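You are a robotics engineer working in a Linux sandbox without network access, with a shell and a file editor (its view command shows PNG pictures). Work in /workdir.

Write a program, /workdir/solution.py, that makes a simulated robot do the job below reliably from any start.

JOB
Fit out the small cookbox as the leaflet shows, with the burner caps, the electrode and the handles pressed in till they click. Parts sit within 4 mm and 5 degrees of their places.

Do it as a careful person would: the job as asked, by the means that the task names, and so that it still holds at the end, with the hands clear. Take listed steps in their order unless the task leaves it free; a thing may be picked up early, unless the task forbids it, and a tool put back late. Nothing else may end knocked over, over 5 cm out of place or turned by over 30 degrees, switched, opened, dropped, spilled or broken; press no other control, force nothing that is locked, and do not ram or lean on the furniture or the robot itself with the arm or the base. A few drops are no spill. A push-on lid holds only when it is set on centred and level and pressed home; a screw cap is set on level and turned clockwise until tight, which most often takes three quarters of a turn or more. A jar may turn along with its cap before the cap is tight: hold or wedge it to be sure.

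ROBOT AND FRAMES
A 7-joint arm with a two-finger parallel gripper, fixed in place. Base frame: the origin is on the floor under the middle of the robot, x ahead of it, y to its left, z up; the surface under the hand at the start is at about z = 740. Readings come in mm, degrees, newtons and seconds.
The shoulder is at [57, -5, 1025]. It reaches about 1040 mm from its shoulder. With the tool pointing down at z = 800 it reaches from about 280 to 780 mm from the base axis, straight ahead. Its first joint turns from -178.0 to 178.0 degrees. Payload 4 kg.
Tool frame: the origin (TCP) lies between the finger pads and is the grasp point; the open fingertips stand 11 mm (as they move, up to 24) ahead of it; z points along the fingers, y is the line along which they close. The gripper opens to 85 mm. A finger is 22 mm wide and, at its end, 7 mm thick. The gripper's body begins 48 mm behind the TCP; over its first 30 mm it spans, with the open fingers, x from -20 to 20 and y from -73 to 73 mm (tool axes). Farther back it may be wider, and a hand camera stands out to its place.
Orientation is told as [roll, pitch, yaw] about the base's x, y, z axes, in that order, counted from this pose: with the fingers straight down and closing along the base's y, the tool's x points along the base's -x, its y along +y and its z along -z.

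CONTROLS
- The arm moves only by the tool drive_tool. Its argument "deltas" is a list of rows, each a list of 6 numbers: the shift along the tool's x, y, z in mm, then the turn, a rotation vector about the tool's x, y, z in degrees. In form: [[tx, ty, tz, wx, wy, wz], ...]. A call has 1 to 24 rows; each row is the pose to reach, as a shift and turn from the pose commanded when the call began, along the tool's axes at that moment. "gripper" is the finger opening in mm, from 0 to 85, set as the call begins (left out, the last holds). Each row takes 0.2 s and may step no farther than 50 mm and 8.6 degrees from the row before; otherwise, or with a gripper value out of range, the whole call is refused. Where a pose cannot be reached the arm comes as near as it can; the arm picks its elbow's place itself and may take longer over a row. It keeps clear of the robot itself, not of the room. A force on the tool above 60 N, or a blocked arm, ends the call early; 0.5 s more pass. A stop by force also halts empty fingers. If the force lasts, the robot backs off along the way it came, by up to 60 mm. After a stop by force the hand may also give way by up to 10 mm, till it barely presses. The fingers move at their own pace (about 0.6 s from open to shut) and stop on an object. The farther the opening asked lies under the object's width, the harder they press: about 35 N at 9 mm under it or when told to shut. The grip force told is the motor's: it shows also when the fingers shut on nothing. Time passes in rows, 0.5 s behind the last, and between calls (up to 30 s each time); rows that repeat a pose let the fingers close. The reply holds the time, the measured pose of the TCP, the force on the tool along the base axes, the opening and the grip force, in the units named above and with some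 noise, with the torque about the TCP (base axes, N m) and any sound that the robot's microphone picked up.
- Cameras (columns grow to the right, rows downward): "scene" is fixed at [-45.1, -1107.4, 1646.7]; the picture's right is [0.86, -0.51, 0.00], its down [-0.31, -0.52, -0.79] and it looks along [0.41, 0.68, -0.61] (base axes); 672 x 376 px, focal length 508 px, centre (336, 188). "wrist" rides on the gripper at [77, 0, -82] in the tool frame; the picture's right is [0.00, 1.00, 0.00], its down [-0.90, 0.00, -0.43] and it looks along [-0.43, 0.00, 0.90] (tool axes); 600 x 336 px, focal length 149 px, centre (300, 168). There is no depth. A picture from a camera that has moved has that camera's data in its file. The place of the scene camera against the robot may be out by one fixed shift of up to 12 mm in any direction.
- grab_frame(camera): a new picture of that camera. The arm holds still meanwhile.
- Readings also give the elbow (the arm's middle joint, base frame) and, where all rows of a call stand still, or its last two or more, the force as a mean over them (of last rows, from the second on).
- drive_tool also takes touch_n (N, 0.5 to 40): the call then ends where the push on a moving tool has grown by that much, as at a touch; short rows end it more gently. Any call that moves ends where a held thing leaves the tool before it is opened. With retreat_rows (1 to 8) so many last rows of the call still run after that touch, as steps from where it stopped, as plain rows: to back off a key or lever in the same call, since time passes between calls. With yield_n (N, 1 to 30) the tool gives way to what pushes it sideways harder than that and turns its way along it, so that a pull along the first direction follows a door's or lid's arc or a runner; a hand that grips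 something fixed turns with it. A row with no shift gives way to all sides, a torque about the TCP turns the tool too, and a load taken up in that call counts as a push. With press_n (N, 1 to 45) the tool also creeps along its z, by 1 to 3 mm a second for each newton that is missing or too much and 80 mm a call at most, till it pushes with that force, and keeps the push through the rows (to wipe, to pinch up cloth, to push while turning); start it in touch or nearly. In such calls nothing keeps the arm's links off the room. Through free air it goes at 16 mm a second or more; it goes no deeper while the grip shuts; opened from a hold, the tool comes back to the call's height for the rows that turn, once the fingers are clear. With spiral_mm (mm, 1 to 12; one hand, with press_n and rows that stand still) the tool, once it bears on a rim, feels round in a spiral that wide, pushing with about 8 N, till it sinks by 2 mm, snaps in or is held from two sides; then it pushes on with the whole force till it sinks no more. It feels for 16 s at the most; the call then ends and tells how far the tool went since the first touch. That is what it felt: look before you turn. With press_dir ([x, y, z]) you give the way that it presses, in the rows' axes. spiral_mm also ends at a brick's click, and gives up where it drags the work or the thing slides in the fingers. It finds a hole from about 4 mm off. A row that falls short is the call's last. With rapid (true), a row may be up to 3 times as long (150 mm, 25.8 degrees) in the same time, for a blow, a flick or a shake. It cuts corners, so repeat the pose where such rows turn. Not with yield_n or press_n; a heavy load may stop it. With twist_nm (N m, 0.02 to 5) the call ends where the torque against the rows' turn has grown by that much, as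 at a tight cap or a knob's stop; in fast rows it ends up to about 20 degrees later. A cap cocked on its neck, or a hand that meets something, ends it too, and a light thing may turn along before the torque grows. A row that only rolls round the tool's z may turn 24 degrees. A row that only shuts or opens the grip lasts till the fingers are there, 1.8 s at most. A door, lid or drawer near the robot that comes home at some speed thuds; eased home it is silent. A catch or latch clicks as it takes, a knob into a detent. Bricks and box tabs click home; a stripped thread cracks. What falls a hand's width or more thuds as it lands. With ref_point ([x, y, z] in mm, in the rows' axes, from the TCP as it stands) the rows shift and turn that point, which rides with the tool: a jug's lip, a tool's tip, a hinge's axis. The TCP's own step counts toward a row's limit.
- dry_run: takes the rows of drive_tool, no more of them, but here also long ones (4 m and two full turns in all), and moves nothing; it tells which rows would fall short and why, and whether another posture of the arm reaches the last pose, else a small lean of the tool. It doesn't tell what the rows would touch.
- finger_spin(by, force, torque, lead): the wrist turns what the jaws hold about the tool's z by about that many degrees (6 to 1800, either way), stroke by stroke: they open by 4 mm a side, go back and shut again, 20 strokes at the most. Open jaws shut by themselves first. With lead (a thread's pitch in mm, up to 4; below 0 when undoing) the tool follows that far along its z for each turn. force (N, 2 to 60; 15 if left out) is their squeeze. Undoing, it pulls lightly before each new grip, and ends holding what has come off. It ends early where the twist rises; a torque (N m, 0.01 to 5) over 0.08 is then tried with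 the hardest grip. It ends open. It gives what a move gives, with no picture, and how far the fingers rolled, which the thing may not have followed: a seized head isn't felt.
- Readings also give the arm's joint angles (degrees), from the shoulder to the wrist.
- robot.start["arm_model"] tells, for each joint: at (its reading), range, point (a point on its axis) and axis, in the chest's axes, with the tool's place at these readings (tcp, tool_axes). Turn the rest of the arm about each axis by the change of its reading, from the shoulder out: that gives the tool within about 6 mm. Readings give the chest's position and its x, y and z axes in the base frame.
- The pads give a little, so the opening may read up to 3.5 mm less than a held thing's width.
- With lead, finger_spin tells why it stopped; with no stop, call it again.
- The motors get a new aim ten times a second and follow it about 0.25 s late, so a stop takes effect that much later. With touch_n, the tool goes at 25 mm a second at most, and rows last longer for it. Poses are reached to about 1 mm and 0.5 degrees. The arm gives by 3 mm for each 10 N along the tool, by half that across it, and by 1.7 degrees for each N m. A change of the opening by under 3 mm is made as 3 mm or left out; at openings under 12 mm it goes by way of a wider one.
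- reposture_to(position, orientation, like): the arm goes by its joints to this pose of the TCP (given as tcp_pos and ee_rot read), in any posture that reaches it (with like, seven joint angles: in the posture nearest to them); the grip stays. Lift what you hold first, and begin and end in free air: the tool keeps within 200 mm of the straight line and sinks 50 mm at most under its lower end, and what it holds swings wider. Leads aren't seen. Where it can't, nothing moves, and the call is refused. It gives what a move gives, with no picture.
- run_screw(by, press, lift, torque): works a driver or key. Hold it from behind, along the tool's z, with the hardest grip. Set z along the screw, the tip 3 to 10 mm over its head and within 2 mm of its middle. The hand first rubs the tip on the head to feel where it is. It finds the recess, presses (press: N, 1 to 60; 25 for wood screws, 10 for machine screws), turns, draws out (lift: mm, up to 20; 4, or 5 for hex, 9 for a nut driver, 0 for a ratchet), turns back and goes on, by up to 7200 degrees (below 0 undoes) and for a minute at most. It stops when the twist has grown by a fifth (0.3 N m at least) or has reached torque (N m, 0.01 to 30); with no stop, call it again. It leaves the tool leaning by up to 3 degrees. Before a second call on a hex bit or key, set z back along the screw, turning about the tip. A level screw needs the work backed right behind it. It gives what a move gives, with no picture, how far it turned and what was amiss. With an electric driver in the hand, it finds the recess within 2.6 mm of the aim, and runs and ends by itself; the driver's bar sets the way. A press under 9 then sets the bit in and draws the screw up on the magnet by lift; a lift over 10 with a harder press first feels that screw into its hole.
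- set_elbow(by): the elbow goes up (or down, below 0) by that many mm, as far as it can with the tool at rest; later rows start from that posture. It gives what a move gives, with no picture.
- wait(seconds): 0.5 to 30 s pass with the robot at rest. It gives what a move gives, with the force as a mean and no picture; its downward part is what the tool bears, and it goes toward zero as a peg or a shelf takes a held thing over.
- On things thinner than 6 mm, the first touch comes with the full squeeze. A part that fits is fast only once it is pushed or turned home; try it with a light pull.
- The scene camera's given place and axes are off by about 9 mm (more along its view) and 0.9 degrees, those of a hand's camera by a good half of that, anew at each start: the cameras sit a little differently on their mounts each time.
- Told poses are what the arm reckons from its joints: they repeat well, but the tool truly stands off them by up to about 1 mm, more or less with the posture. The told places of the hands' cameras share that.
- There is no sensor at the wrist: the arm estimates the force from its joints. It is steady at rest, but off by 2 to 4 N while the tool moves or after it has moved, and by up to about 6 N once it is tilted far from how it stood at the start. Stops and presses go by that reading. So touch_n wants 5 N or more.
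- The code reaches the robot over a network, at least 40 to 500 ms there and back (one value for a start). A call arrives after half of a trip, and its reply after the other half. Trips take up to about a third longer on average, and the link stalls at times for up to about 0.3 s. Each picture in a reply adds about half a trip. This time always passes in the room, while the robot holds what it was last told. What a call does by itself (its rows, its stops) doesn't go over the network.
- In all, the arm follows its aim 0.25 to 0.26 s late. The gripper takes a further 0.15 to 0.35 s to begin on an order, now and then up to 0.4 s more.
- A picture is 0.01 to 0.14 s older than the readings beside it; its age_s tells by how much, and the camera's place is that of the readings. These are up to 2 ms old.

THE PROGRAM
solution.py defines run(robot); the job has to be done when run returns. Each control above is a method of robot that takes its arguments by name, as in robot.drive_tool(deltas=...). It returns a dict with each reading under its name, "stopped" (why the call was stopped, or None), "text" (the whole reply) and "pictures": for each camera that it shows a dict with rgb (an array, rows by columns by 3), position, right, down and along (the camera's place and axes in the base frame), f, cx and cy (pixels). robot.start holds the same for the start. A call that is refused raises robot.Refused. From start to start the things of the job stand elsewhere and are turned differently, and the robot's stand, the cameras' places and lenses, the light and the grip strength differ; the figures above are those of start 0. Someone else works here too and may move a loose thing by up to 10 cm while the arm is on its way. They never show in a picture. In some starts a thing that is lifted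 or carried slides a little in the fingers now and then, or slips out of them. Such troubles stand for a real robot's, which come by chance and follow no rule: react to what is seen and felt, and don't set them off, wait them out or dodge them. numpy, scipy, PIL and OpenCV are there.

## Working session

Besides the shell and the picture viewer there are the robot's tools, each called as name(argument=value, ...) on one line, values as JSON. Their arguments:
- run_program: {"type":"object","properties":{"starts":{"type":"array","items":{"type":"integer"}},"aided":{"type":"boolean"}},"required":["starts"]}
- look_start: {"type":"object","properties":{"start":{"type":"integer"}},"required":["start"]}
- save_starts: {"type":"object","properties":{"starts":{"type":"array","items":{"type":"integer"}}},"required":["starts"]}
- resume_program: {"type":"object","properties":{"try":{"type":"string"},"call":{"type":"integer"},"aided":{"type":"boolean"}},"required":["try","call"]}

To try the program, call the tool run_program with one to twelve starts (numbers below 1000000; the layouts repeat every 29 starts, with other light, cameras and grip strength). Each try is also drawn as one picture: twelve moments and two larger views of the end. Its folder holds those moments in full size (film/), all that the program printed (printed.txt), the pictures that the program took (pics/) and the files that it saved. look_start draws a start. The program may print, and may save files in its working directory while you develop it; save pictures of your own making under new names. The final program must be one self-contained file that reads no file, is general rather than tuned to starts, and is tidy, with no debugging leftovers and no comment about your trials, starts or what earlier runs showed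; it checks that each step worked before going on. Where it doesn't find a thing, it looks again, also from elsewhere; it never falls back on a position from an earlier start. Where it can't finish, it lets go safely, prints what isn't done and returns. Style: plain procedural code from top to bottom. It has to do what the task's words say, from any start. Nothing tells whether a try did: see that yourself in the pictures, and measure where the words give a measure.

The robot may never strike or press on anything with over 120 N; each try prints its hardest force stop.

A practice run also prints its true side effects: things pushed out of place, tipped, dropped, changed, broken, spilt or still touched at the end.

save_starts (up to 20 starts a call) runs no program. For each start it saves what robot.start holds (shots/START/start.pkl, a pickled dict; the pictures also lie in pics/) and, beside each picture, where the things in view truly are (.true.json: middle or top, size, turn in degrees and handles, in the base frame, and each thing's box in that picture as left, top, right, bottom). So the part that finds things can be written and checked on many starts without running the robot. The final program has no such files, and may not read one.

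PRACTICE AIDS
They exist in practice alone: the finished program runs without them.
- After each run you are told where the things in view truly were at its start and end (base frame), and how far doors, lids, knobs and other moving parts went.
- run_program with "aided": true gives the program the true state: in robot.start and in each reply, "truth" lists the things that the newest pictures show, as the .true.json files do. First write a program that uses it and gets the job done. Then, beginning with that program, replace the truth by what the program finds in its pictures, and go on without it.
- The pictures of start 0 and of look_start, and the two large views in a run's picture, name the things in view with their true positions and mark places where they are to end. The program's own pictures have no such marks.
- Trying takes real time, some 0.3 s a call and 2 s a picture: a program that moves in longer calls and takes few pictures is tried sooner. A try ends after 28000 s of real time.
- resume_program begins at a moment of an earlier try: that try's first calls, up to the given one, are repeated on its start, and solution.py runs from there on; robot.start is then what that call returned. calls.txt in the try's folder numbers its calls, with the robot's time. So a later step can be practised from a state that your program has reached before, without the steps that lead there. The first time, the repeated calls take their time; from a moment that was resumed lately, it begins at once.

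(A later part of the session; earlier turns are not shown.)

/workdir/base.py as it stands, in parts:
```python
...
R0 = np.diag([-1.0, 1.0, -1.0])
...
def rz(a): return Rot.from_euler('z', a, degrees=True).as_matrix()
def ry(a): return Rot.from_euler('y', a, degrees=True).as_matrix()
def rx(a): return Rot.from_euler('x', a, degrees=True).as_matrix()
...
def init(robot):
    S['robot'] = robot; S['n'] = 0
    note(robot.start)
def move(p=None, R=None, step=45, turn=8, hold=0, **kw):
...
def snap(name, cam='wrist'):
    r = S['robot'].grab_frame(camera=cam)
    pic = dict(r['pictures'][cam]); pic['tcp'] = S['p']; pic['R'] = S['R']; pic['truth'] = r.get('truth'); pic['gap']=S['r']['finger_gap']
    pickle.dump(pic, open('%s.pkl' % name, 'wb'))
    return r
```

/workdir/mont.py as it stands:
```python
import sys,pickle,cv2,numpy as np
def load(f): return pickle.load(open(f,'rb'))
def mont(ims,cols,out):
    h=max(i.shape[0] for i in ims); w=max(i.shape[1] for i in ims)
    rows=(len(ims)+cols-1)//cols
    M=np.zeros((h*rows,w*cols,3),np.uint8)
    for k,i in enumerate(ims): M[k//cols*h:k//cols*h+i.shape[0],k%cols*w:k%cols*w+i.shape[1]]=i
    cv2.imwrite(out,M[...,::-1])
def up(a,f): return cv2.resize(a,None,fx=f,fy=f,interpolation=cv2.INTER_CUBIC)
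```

View /workdir/v/a.png

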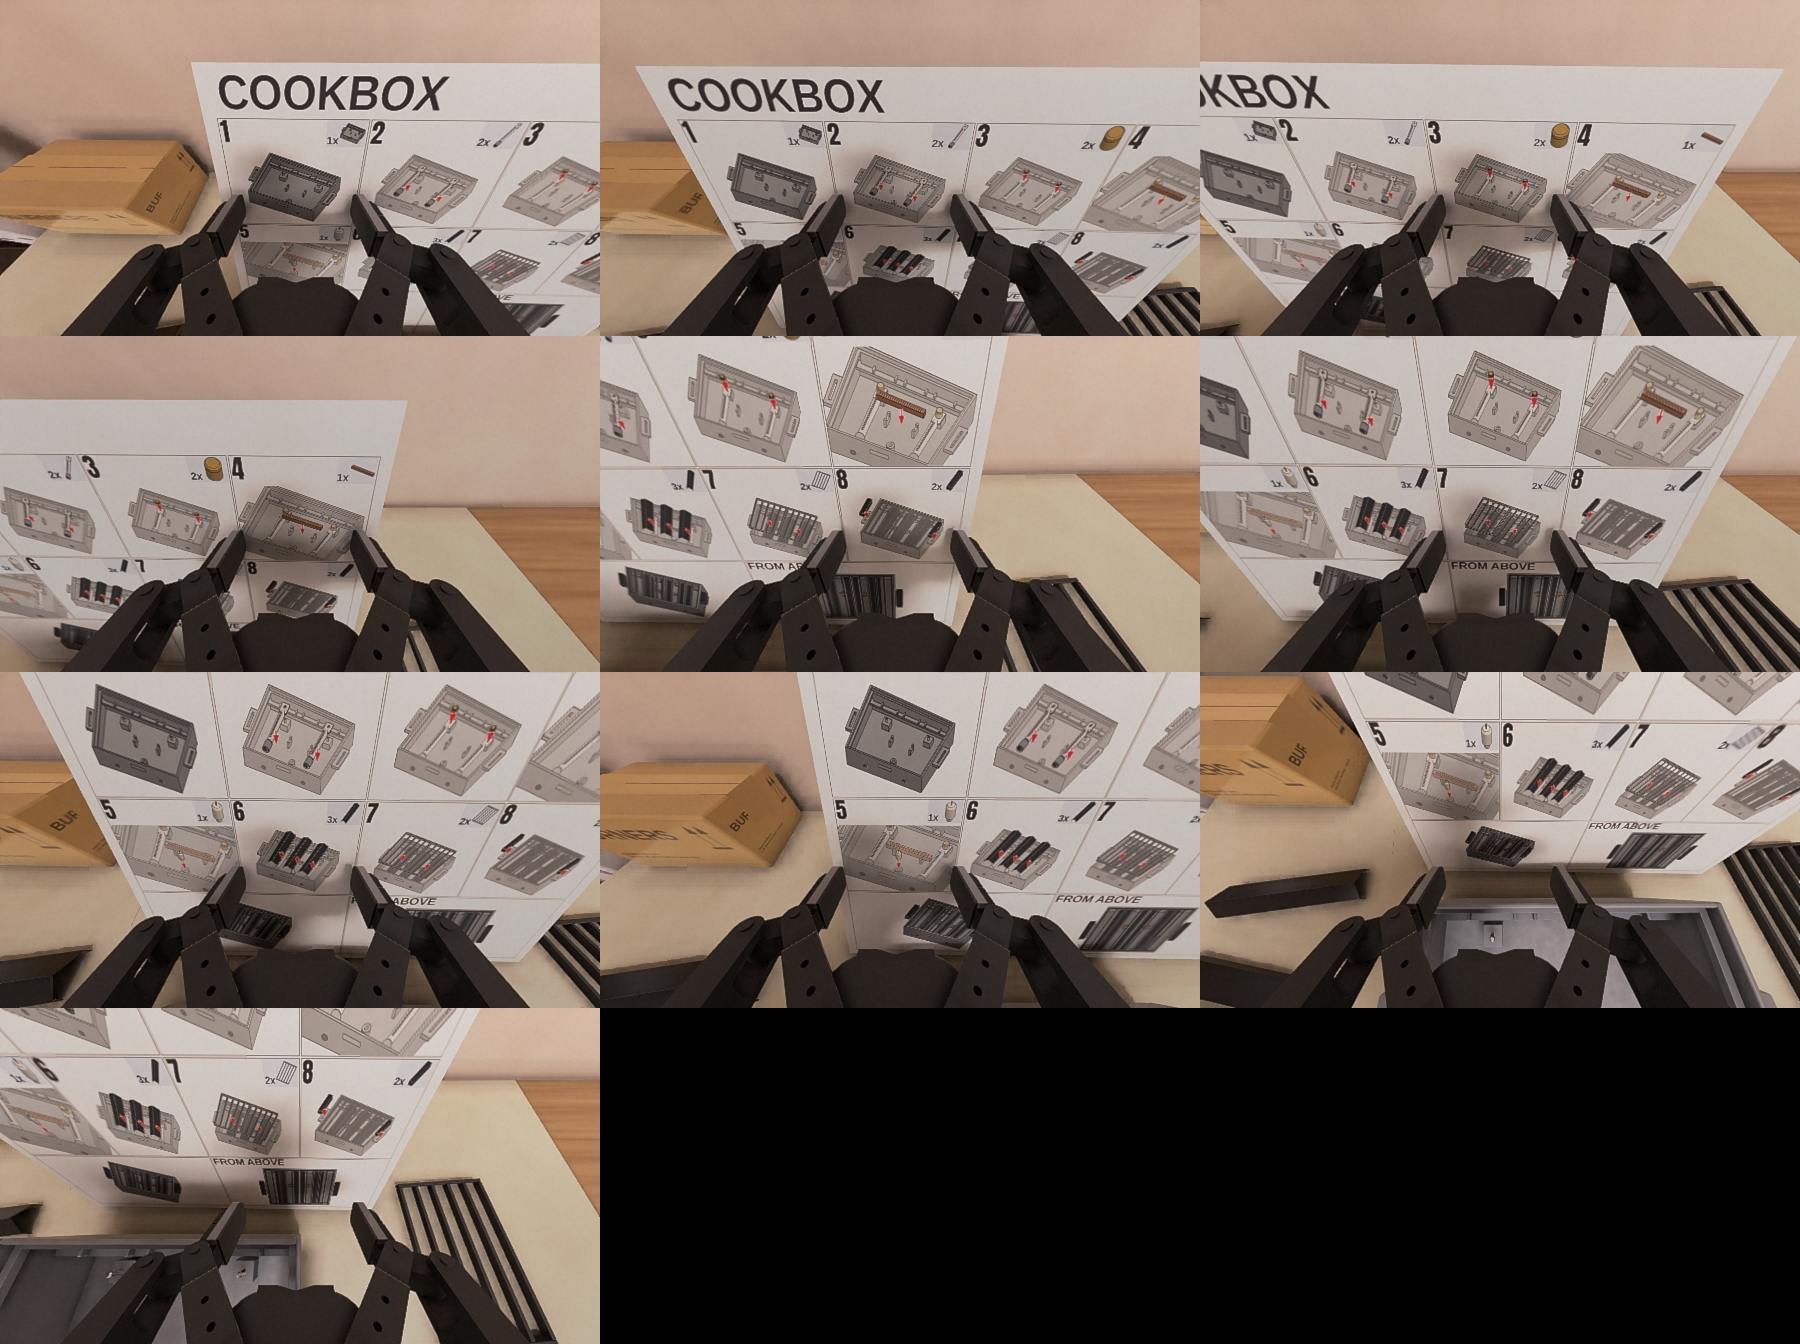

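```bash
cd /workdir && python3 -c "
from mont import *
L=lambda k:load('runs/005_start27/l%d.pkl'%k)['rgb']
mont([up(L(7)[0:135,215:385],4),up(L(6)[0:135,215:385],4),up(L(4)[0:135,215:385],4),up(L(8)[45:153,170:306],5),up(L(8)[45:153,290:426],5),up(L(9)[50:204,200:394],3.5)],3,'v/a.png')"
```

```text
(no output)
```

View /workdir/v/a.png

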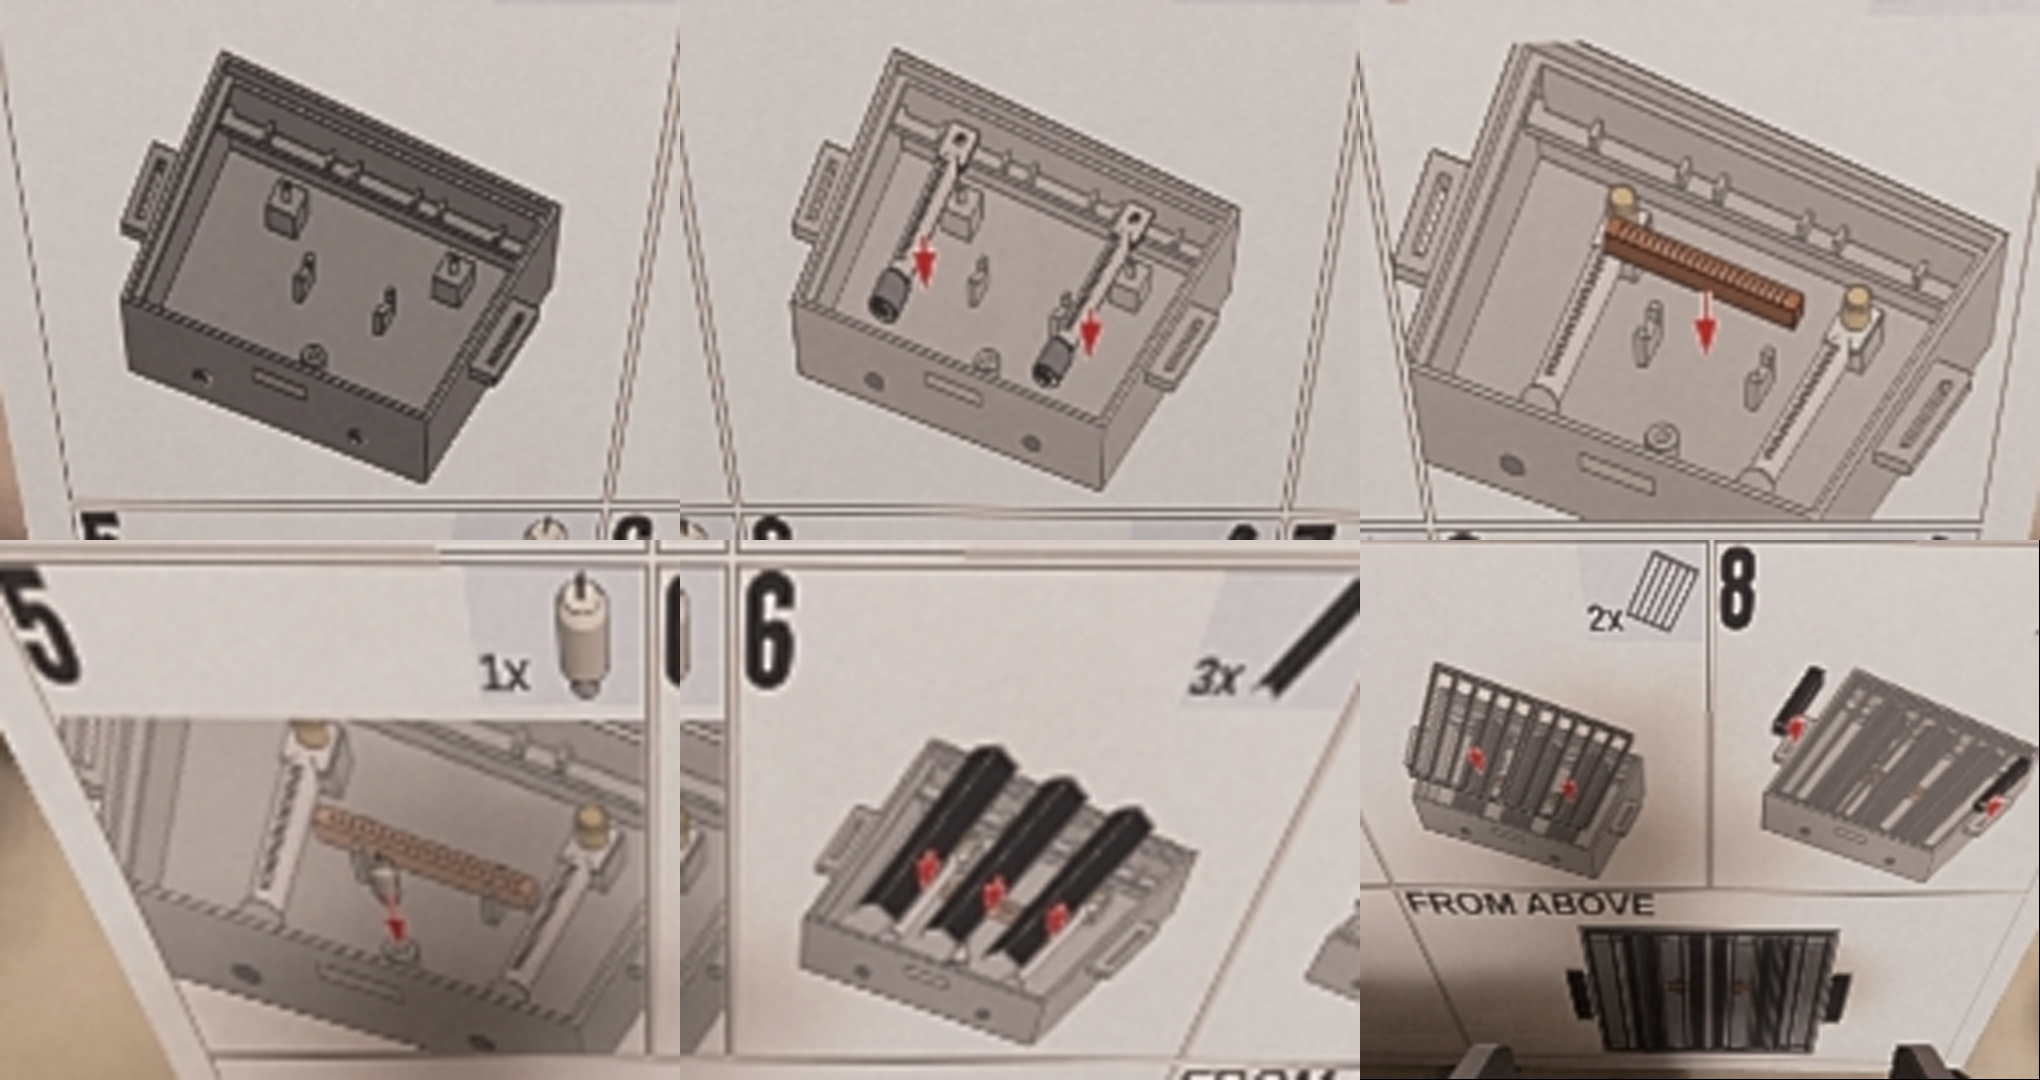

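View /workdir/runs/005_start27/film.png

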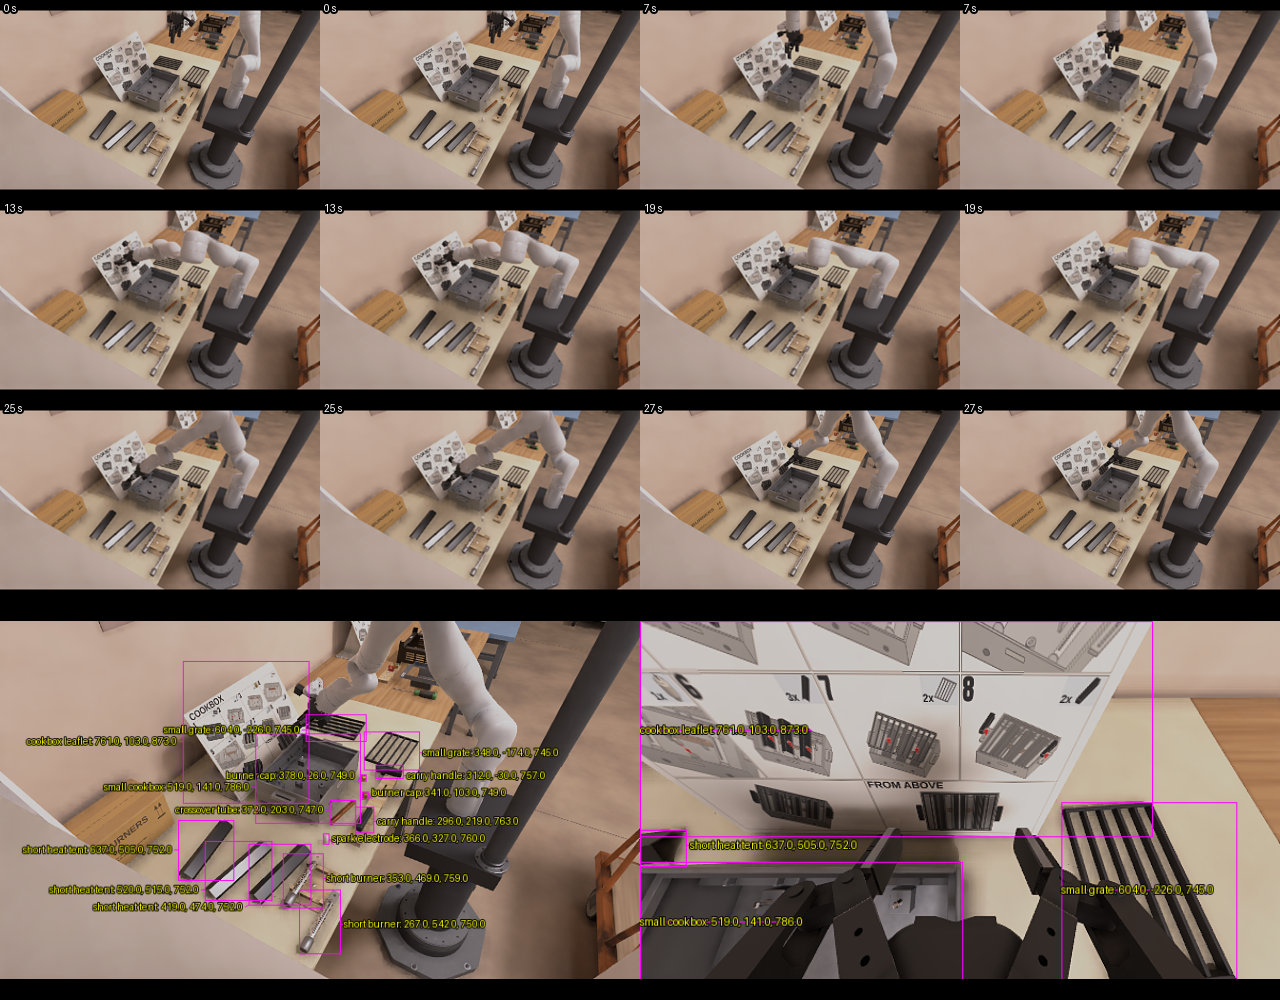

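```bash
cd /workdir && cat > exp.py <<'E'
def run(robot):
    init(robot)
    t=time.time()
    k=[0]
    def shot(p,yaw,pitch=0,roll=0,**kw):
        R=rz(yaw)@ry(pitch)@rx(roll)@R0
        r=move(p,R,hold=2,**kw); print(k[0],p,yaw,r['tcp_pos'],r['ee_rot'],r['stopped'],r['ft_force'],r['joint angles'])
        snap('b%d'%k[0]); k[0]+=1
    shot([519,141,950],0)
    shot([560,141,860],0)
    shot([560,70,860],0)
    shot([560,210,860],0)
    shot([480,141,860],0)
    shot([590,141,860],0)
    shot([560,-10,860],0)
    shot([560,295,860],0)
    shot([519,141,950],-90)
    shot([519,80,860],-90)
    shot([460,70,860],-90)
    shot([580,70,860],-90)
    shot([519,-30,860],-90)
    shot([519,141,950],-179)
    shot([440,141,860],-179)
    shot([440,70,860],-179)
    shot([440,210,860],-179)
    shot([400,210,860],-179)
    shot([470,141,860],-179,gripper=20)
    shot([460,170,790],-179)
    shot([460,210,790],-179,15)
    shot([450,141,790],-179,15)
    shot([470,141,870],-179)
    shot([519,141,950],-270,gripper=85)
    shot([519,200,860],-270)
    shot([460,210,860],-270)
    shot([519,310,860],-270)
    # parts
    shot([353,469,860],-270)
    shot([353,500,810],-270)
    shot([353,430,810],-270)
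    shot([267,580,810],-270)
    shot([320,469,810],-180)
    shot([230,542,800],-180)
    shot([353,430,820],-90)
    shot([353,540,810],-90)
    shot([267,610,800],-90)
    shot([420,500,810],-90)
    shot([420,590,800],-90)
    shot([366,327,830],-90)
    shot([330,200,820],-90)
    shot([330,20,810],-90)
    shot([312,-60,810],-90)
    shot([340,-30,810],0)
    shot([400,-174,800],0)
    shot([390,60,800],0)
    shot([370,219,810],0)
    shot([300,219,810],0)
    shot([380,327,810],0)
    shot([380,469,810],0)
    shot([280,542,800],0)
    print(time.time()-t)
E
cat base.py exp.py > solution.py
```

```text
(no output)
```

run_program(starts=[27], aided=true)

```text
start 27: the program ran to its end; ended at 97 s after 100 calls; force stops 1, the hardest at 60 N; side effects: none; picture: runs/006_start27/film.png
truly, at the start (base frame, mm): short burner middle [267.0, 542.0, 750.0], turned 180.0 degrees; small grate middle [348.0, -174.0, 745.0], turned -2.0 degrees; short burner middle [353.0, 469.0, 759.0], turned 180.0 degrees; small grate middle [604.0, -226.0, 745.0], turned 94.0 degrees; short heat tent middle [419.0, 474.0, 752.0], turned -9.0 degrees; short heat tent middle [520.0, 515.0, 752.0], turned -10.0 degrees; short heat tent middle [637.0, 505.0, 752.0], turned 7.0 degrees; crossover tube middle [372.0, 203.0, 747.0], turned 78.0 degrees; burner cap middle [341.0, 103.0, 749.0], turned -137.0 degrees; burner cap middle [378.0, 26.0, 749.0], turned 123.0 degrees; carry handle middle [296.0, 219.0, 763.0], turned 0.0 degrees; carry handle middle [312.0, -30.0, 757.0], turned 97.0 degrees; spark electrode middle [366.0, 327.0, 760.0], turned -112.0 degrees; small cookbox middle [519.0, 141.0, 786.0], turned -90.0 degrees; cookbox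 leaflet middle [751.0, 105.0, 873.0], turned -91.0 degrees
truly, at the end (base frame, mm): short burner middle [267.0, 542.0, 750.0], turned 180.0 degrees; small grate middle [348.0, -174.0, 745.0], turned -2.0 degrees; short burner middle [353.0, 469.0, 759.0], turned 180.0 degrees; small grate middle [608.0, -232.0, 745.0], turned 93.0 degrees; short heat tent middle [419.0, 474.0, 752.0], turned -9.0 degrees; short heat tent middle [520.0, 515.0, 752.0], turned -10.0 degrees; short heat tent middle [637.0, 505.0, 752.0], turned 7.0 degrees; crossover tube middle [364.0, 202.0, 747.0], turned 81.0 degrees; burner cap middle [341.0, 103.0, 749.0], turned -137.0 degrees; burner cap middle [362.0, 2.0, 749.0], turned 55.0 degrees; carry handle middle [296.0, 219.0, 763.0], turned 0.0 degrees; carry handle middle [312.0, -30.0, 757.0], turned 97.0 degrees; spark electrode middle [366.0, 327.0, 760.0], turned -112.0 degrees; panel pack middle [350.0, 970.0, 685.0], turned 0.0 degrees
, -67.3]
32 [230, 542, 800] -180 [230.6, 541.8, 799.2] [0.1, 0.0, -179.8] None [0.5, 0.8, 0.7] [68.2, 49.7, -7.9, 77.9, 7.6, 53.0, -77.7]
33 [353, 430, 820] -90 [352.3, 429.5, 820.1] [0.1, 0.1, -90.4] None [-0.3, 0.0, 1.0] [36.6, 47.2, -33.0, 88.2, 29.8, 53.5, 10.5]
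34 [353, 540, 810] -90 [352.7, 540.2, 810.8] [0.0, 0.1, -90.0] None [-0.1, 0.0, 1.9] [47.7, 57.9, -31.2, 64.5, 29.1, 64.7, 11.1]
35 [267, 610, 800] -90 [266.2, 609.7, 799.7] [0.0, 0.1, -89.9] None [-0.3, -0.9, -0.8] [59.8, 62.2, -29.8, 55.9, 28.3, 68.0, 4.0]
36 [420, 500, 810] -90 [421.0, 500.3, 809.8] [0.0, 0.1, -90.0] None [0.7, -0.3, 0.8] [40.2, 58.4, -32.0, 63.8, 29.7, 65.2, 18.3]
37 [420, 590, 800] -90 [419.4, 589.7, 799.7] [0.1, -0.3, -89.9] None [-1.2, -0.5, 0.7] [50.9, 70.0, -30.1, 36.6, 29.0, 78.2, 21.2]
38 [366, 327, 830] -90 [366.0, 327.2, 829.5] [-0.3, 0.1, -89.9] None [0.9, -0.4, 0.4] [24.1, 39.7, -34.5, 102.6, 29.2, 47.0, 17.3]
39 [330, 200, 820] -90 [326.8, 207.4, 822.3] [0.7, 0.3, -88.4] None [-6.8, 14.0, 3.0] [11.9, 30.1, -34.6, 124.4, 31.6, 33.5, 21.9]
40 [330, 20, 810] -90 [324.2, 17.5, 813.4] [1.0, -0.5, -90.0] None [-4.3, 12.5, 10.2] [-22.8, 25.5, -34.6, 137.7, 37.8, 24.6, 45.9]
41 [312, -60, 810] -90 [311.7, -64.5, 806.1] [-1.7, 0.3, -91.6] None [-0.4, 0.2, 0.2] [-42.1, 28.2, -36.0, 136.6, 37.7, 26.8, 62.8]
42 [340, -30, 810] 0 [340.9, -30.6, 809.4] [-0.1, -0.4, -0.3] None [-0.7, -0.4, 0.0] [-48.8, 38.5, -59.8, 134.0, 58.0, 39.6, 124.5]
43 [400, -174, 800] 0 [400.1, -173.6, 800.5] [-0.1, 0.0, 0.4] None [-0.5, 0.2, 0.2] [-65.1, 48.5, -58.8, 116.3, 56.8, 50.2, 153.6]
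44 [390, 60, 800] 0 [393.3, -75.6, 805.3] [1.0, -0.1, -0.7] stopped in row 5: the force on the tool passed its limit at 60 N (the readings are from after the stop); the commanded pose is now the measured one [-1.1, -1.5, -0.5] [-53.7, 44.5, -58.9, 123.4, 55.6, 45.3, 137.4]
45 [370, 219, 810] 0 [369.9, 218.6, 808.6] [-0.4, -0.1, 0.0] None [0.4, -0.1, 0.9] [-0.6, 44.3, -54.1, 116.3, 51.1, 47.1, 95.8]
46 [300, 219, 810] 0 [299.9, 218.6, 809.4] [0.1, 0.1, 0.0] None [0.2, 0.6, 0.5] [3.6, 39.8, -55.0, 126.3, 52.3, 41.3, 84.5]
47 [380, 327, 810] 0 [380.1, 326.6, 810.0] [0.0, 0.2, 0.0] None [0.7, -0.5, 1.3] [13.5, 50.4, -53.1, 101.2, 48.8, 54.7, 92.6]
48 [380, 469, 810] 0 [379.8, 468.8, 809.9] [-0.2, -0.1, 0.0] None [0.9, -0.2, 0.3] [31.7, 59.1, -50.3, 76.5, 46.6, 65.8, 93.0]
49 [280, 542, 800] 0 [280.4, 543.0, 800.2] [-0.2, -0.1, 0.0] None [1.5, 0.1, -0.4] [45.5, 61.4, -49.5, 72.2, 46.7, 66.8, 82.4]
103.48547577857971
```

```bash
cd /workdir && python3 -c "
from mont import *
L=lambda k:load('runs/006_start27/b%d.pkl'%k)['rgb']
mont([up(L(k)[:260,60:540],2) for k in (1,2,5,6,9,10)],2,'v/a.png')
mont([up(L(k)[:260,60:540],2) for k in (14,16,17,19,20,21)],2,'v/b.png')
"
```

```text
(no output)
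```

View /workdir/v/a.png

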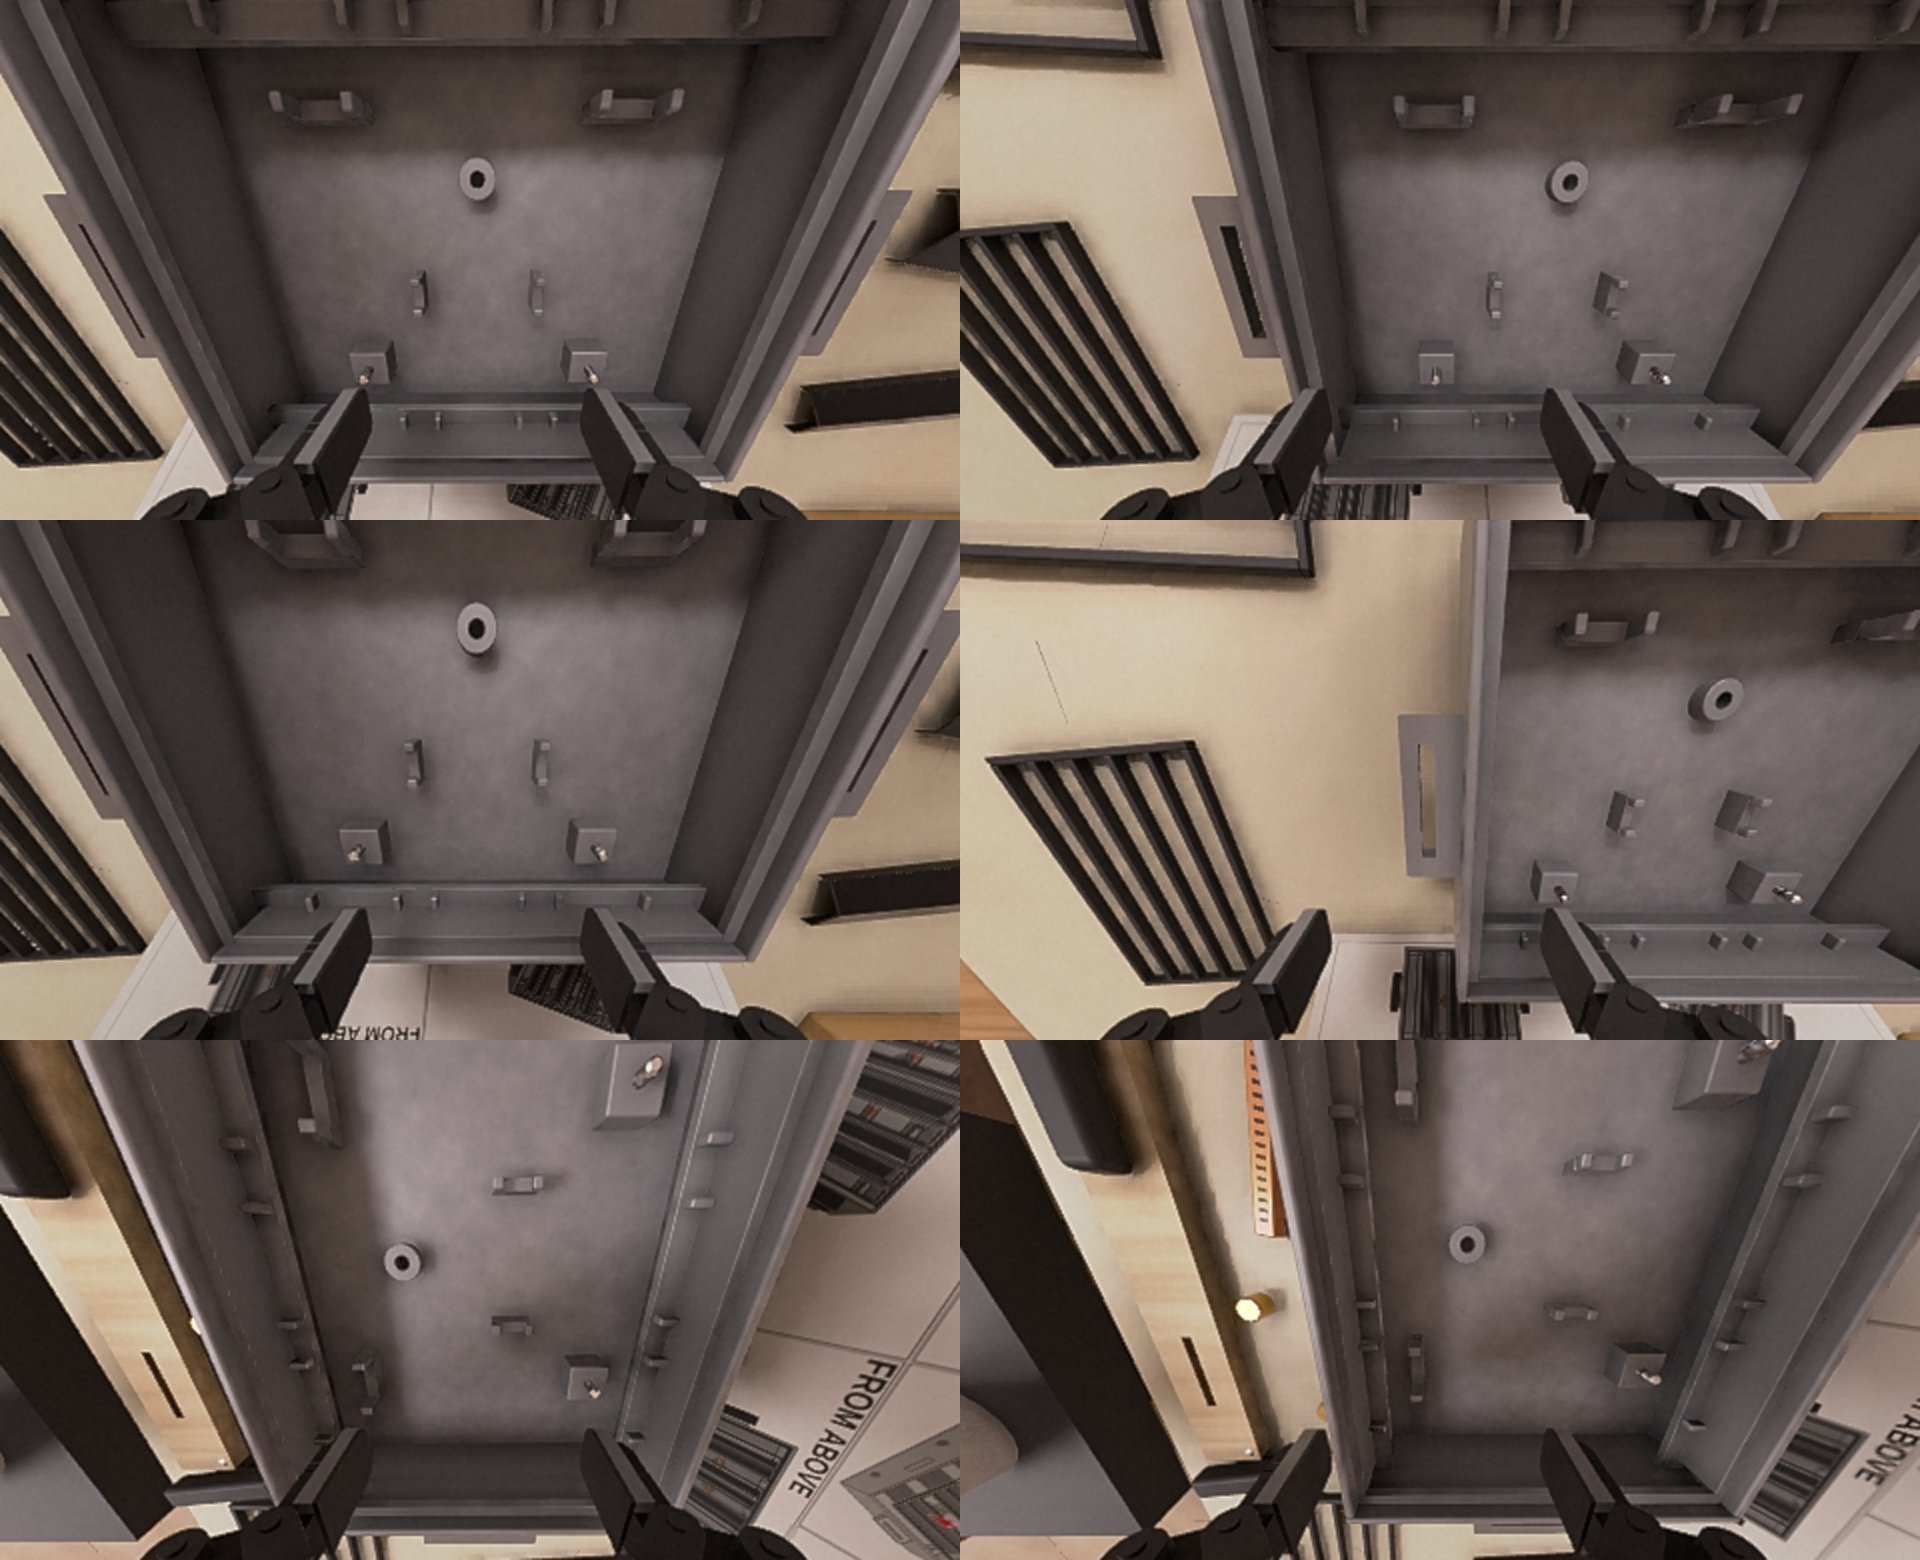

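View /workdir/v/b.png

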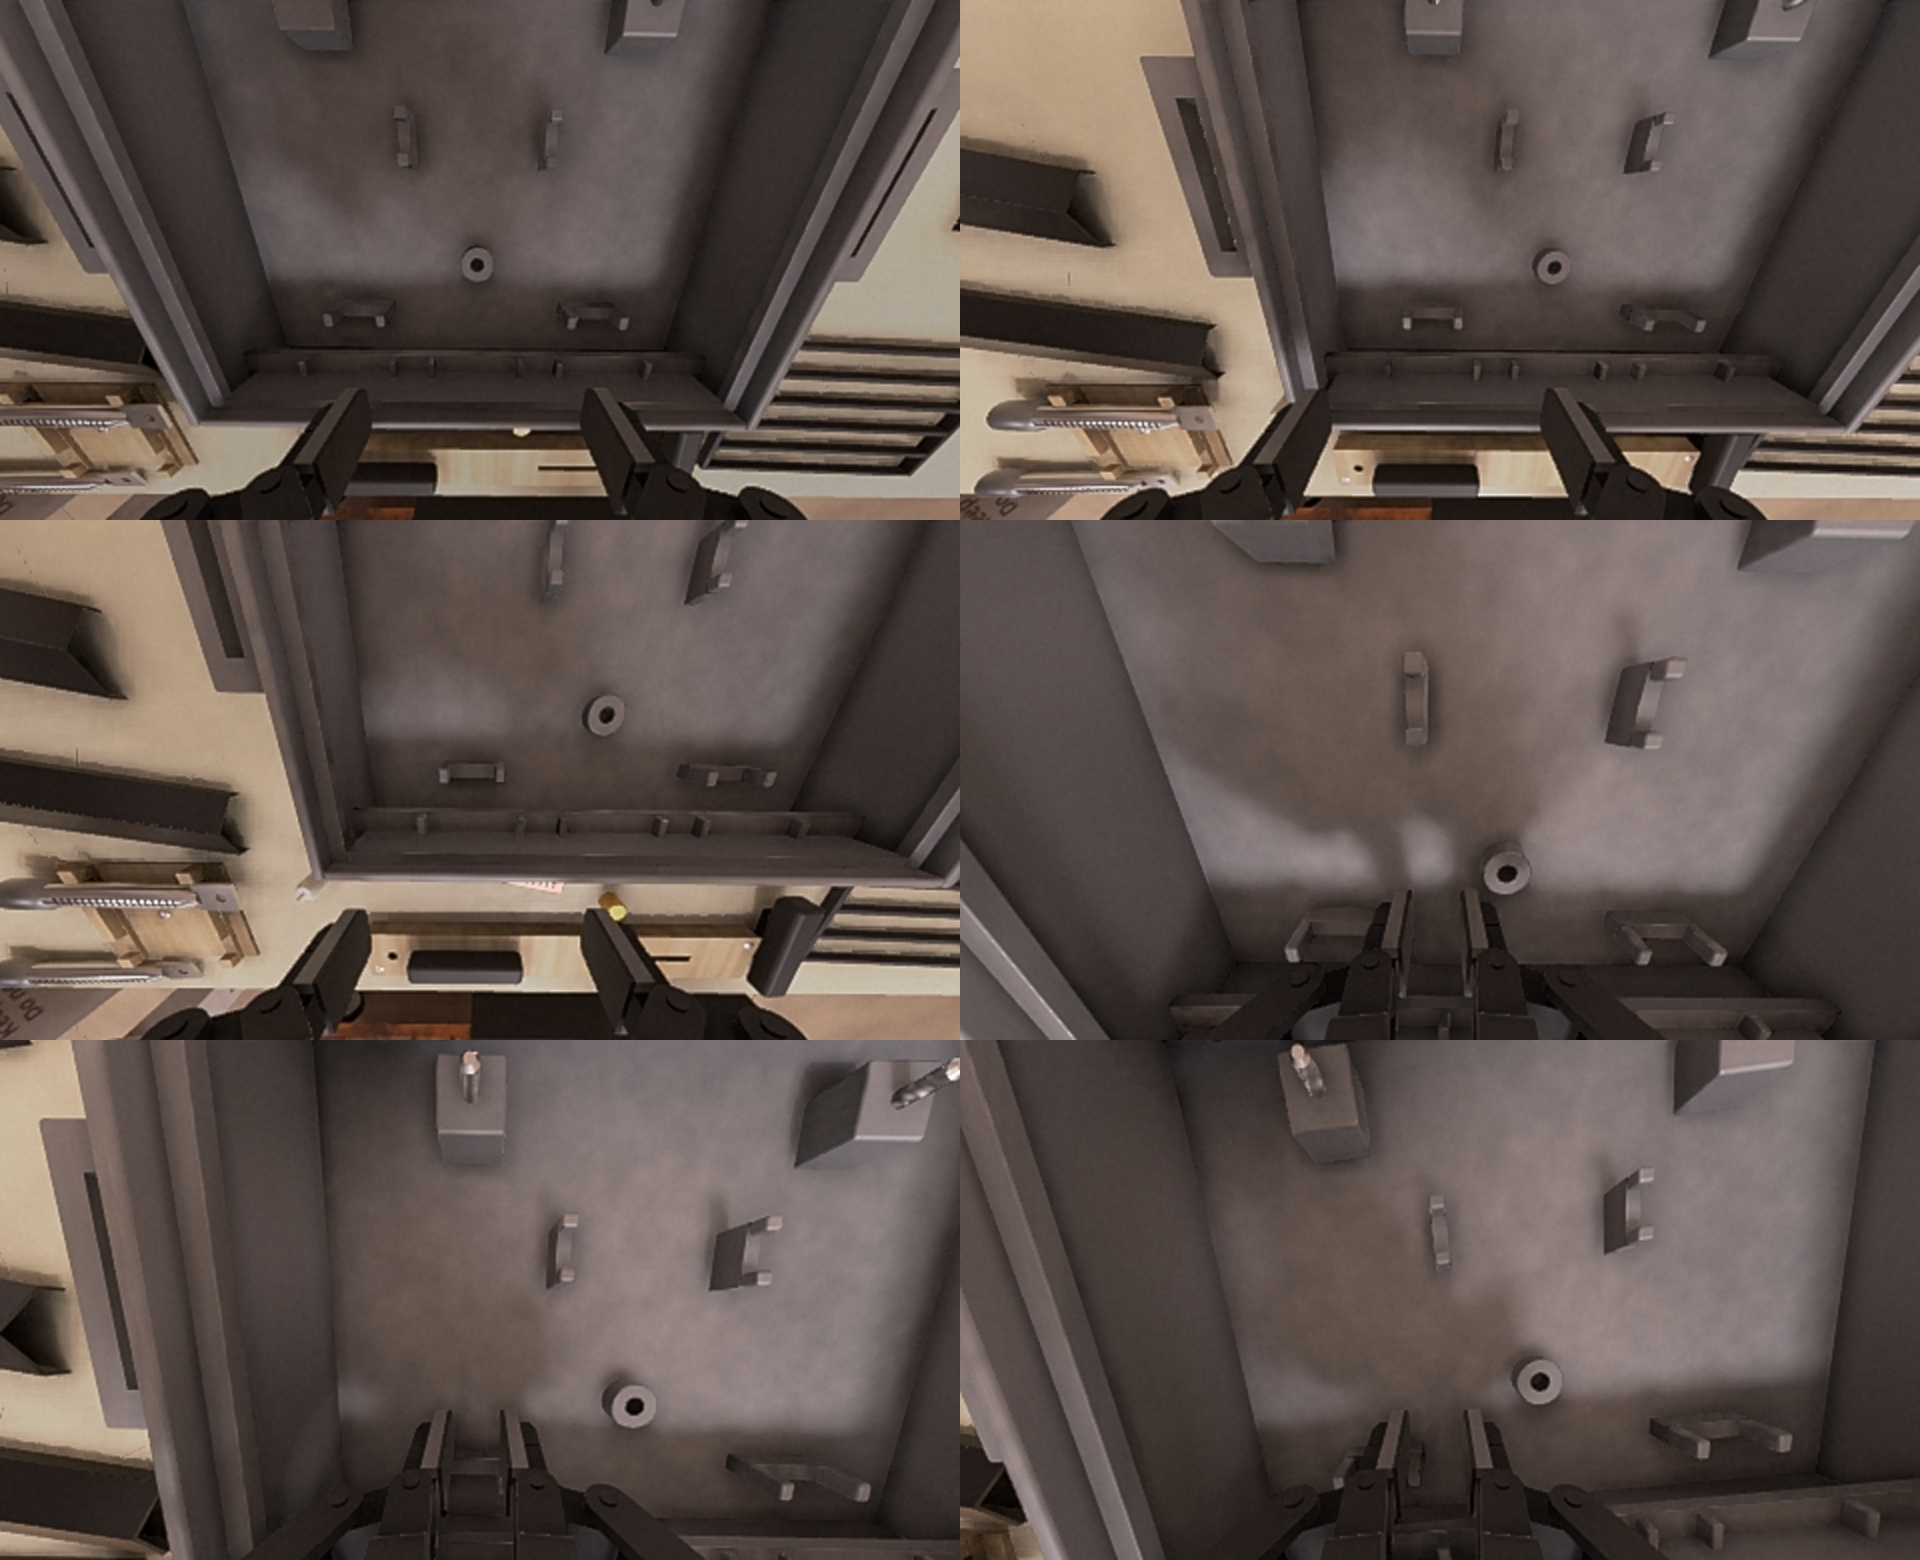

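```bash
cd /workdir && python3 -c "
from mont import *
L=lambda k:load('runs/006_start27/b%d.pkl'%k)['rgb']
mont([up(L(k)[:240,60:540],2) for k in (28,30,31,32,34,48)],2,'v/a.png')
mont([up(L(k)[:240,60:540],2) for k in (37,38,41,42,43,46)],2,'v/b.png')
"
```

```text
(no output)
```

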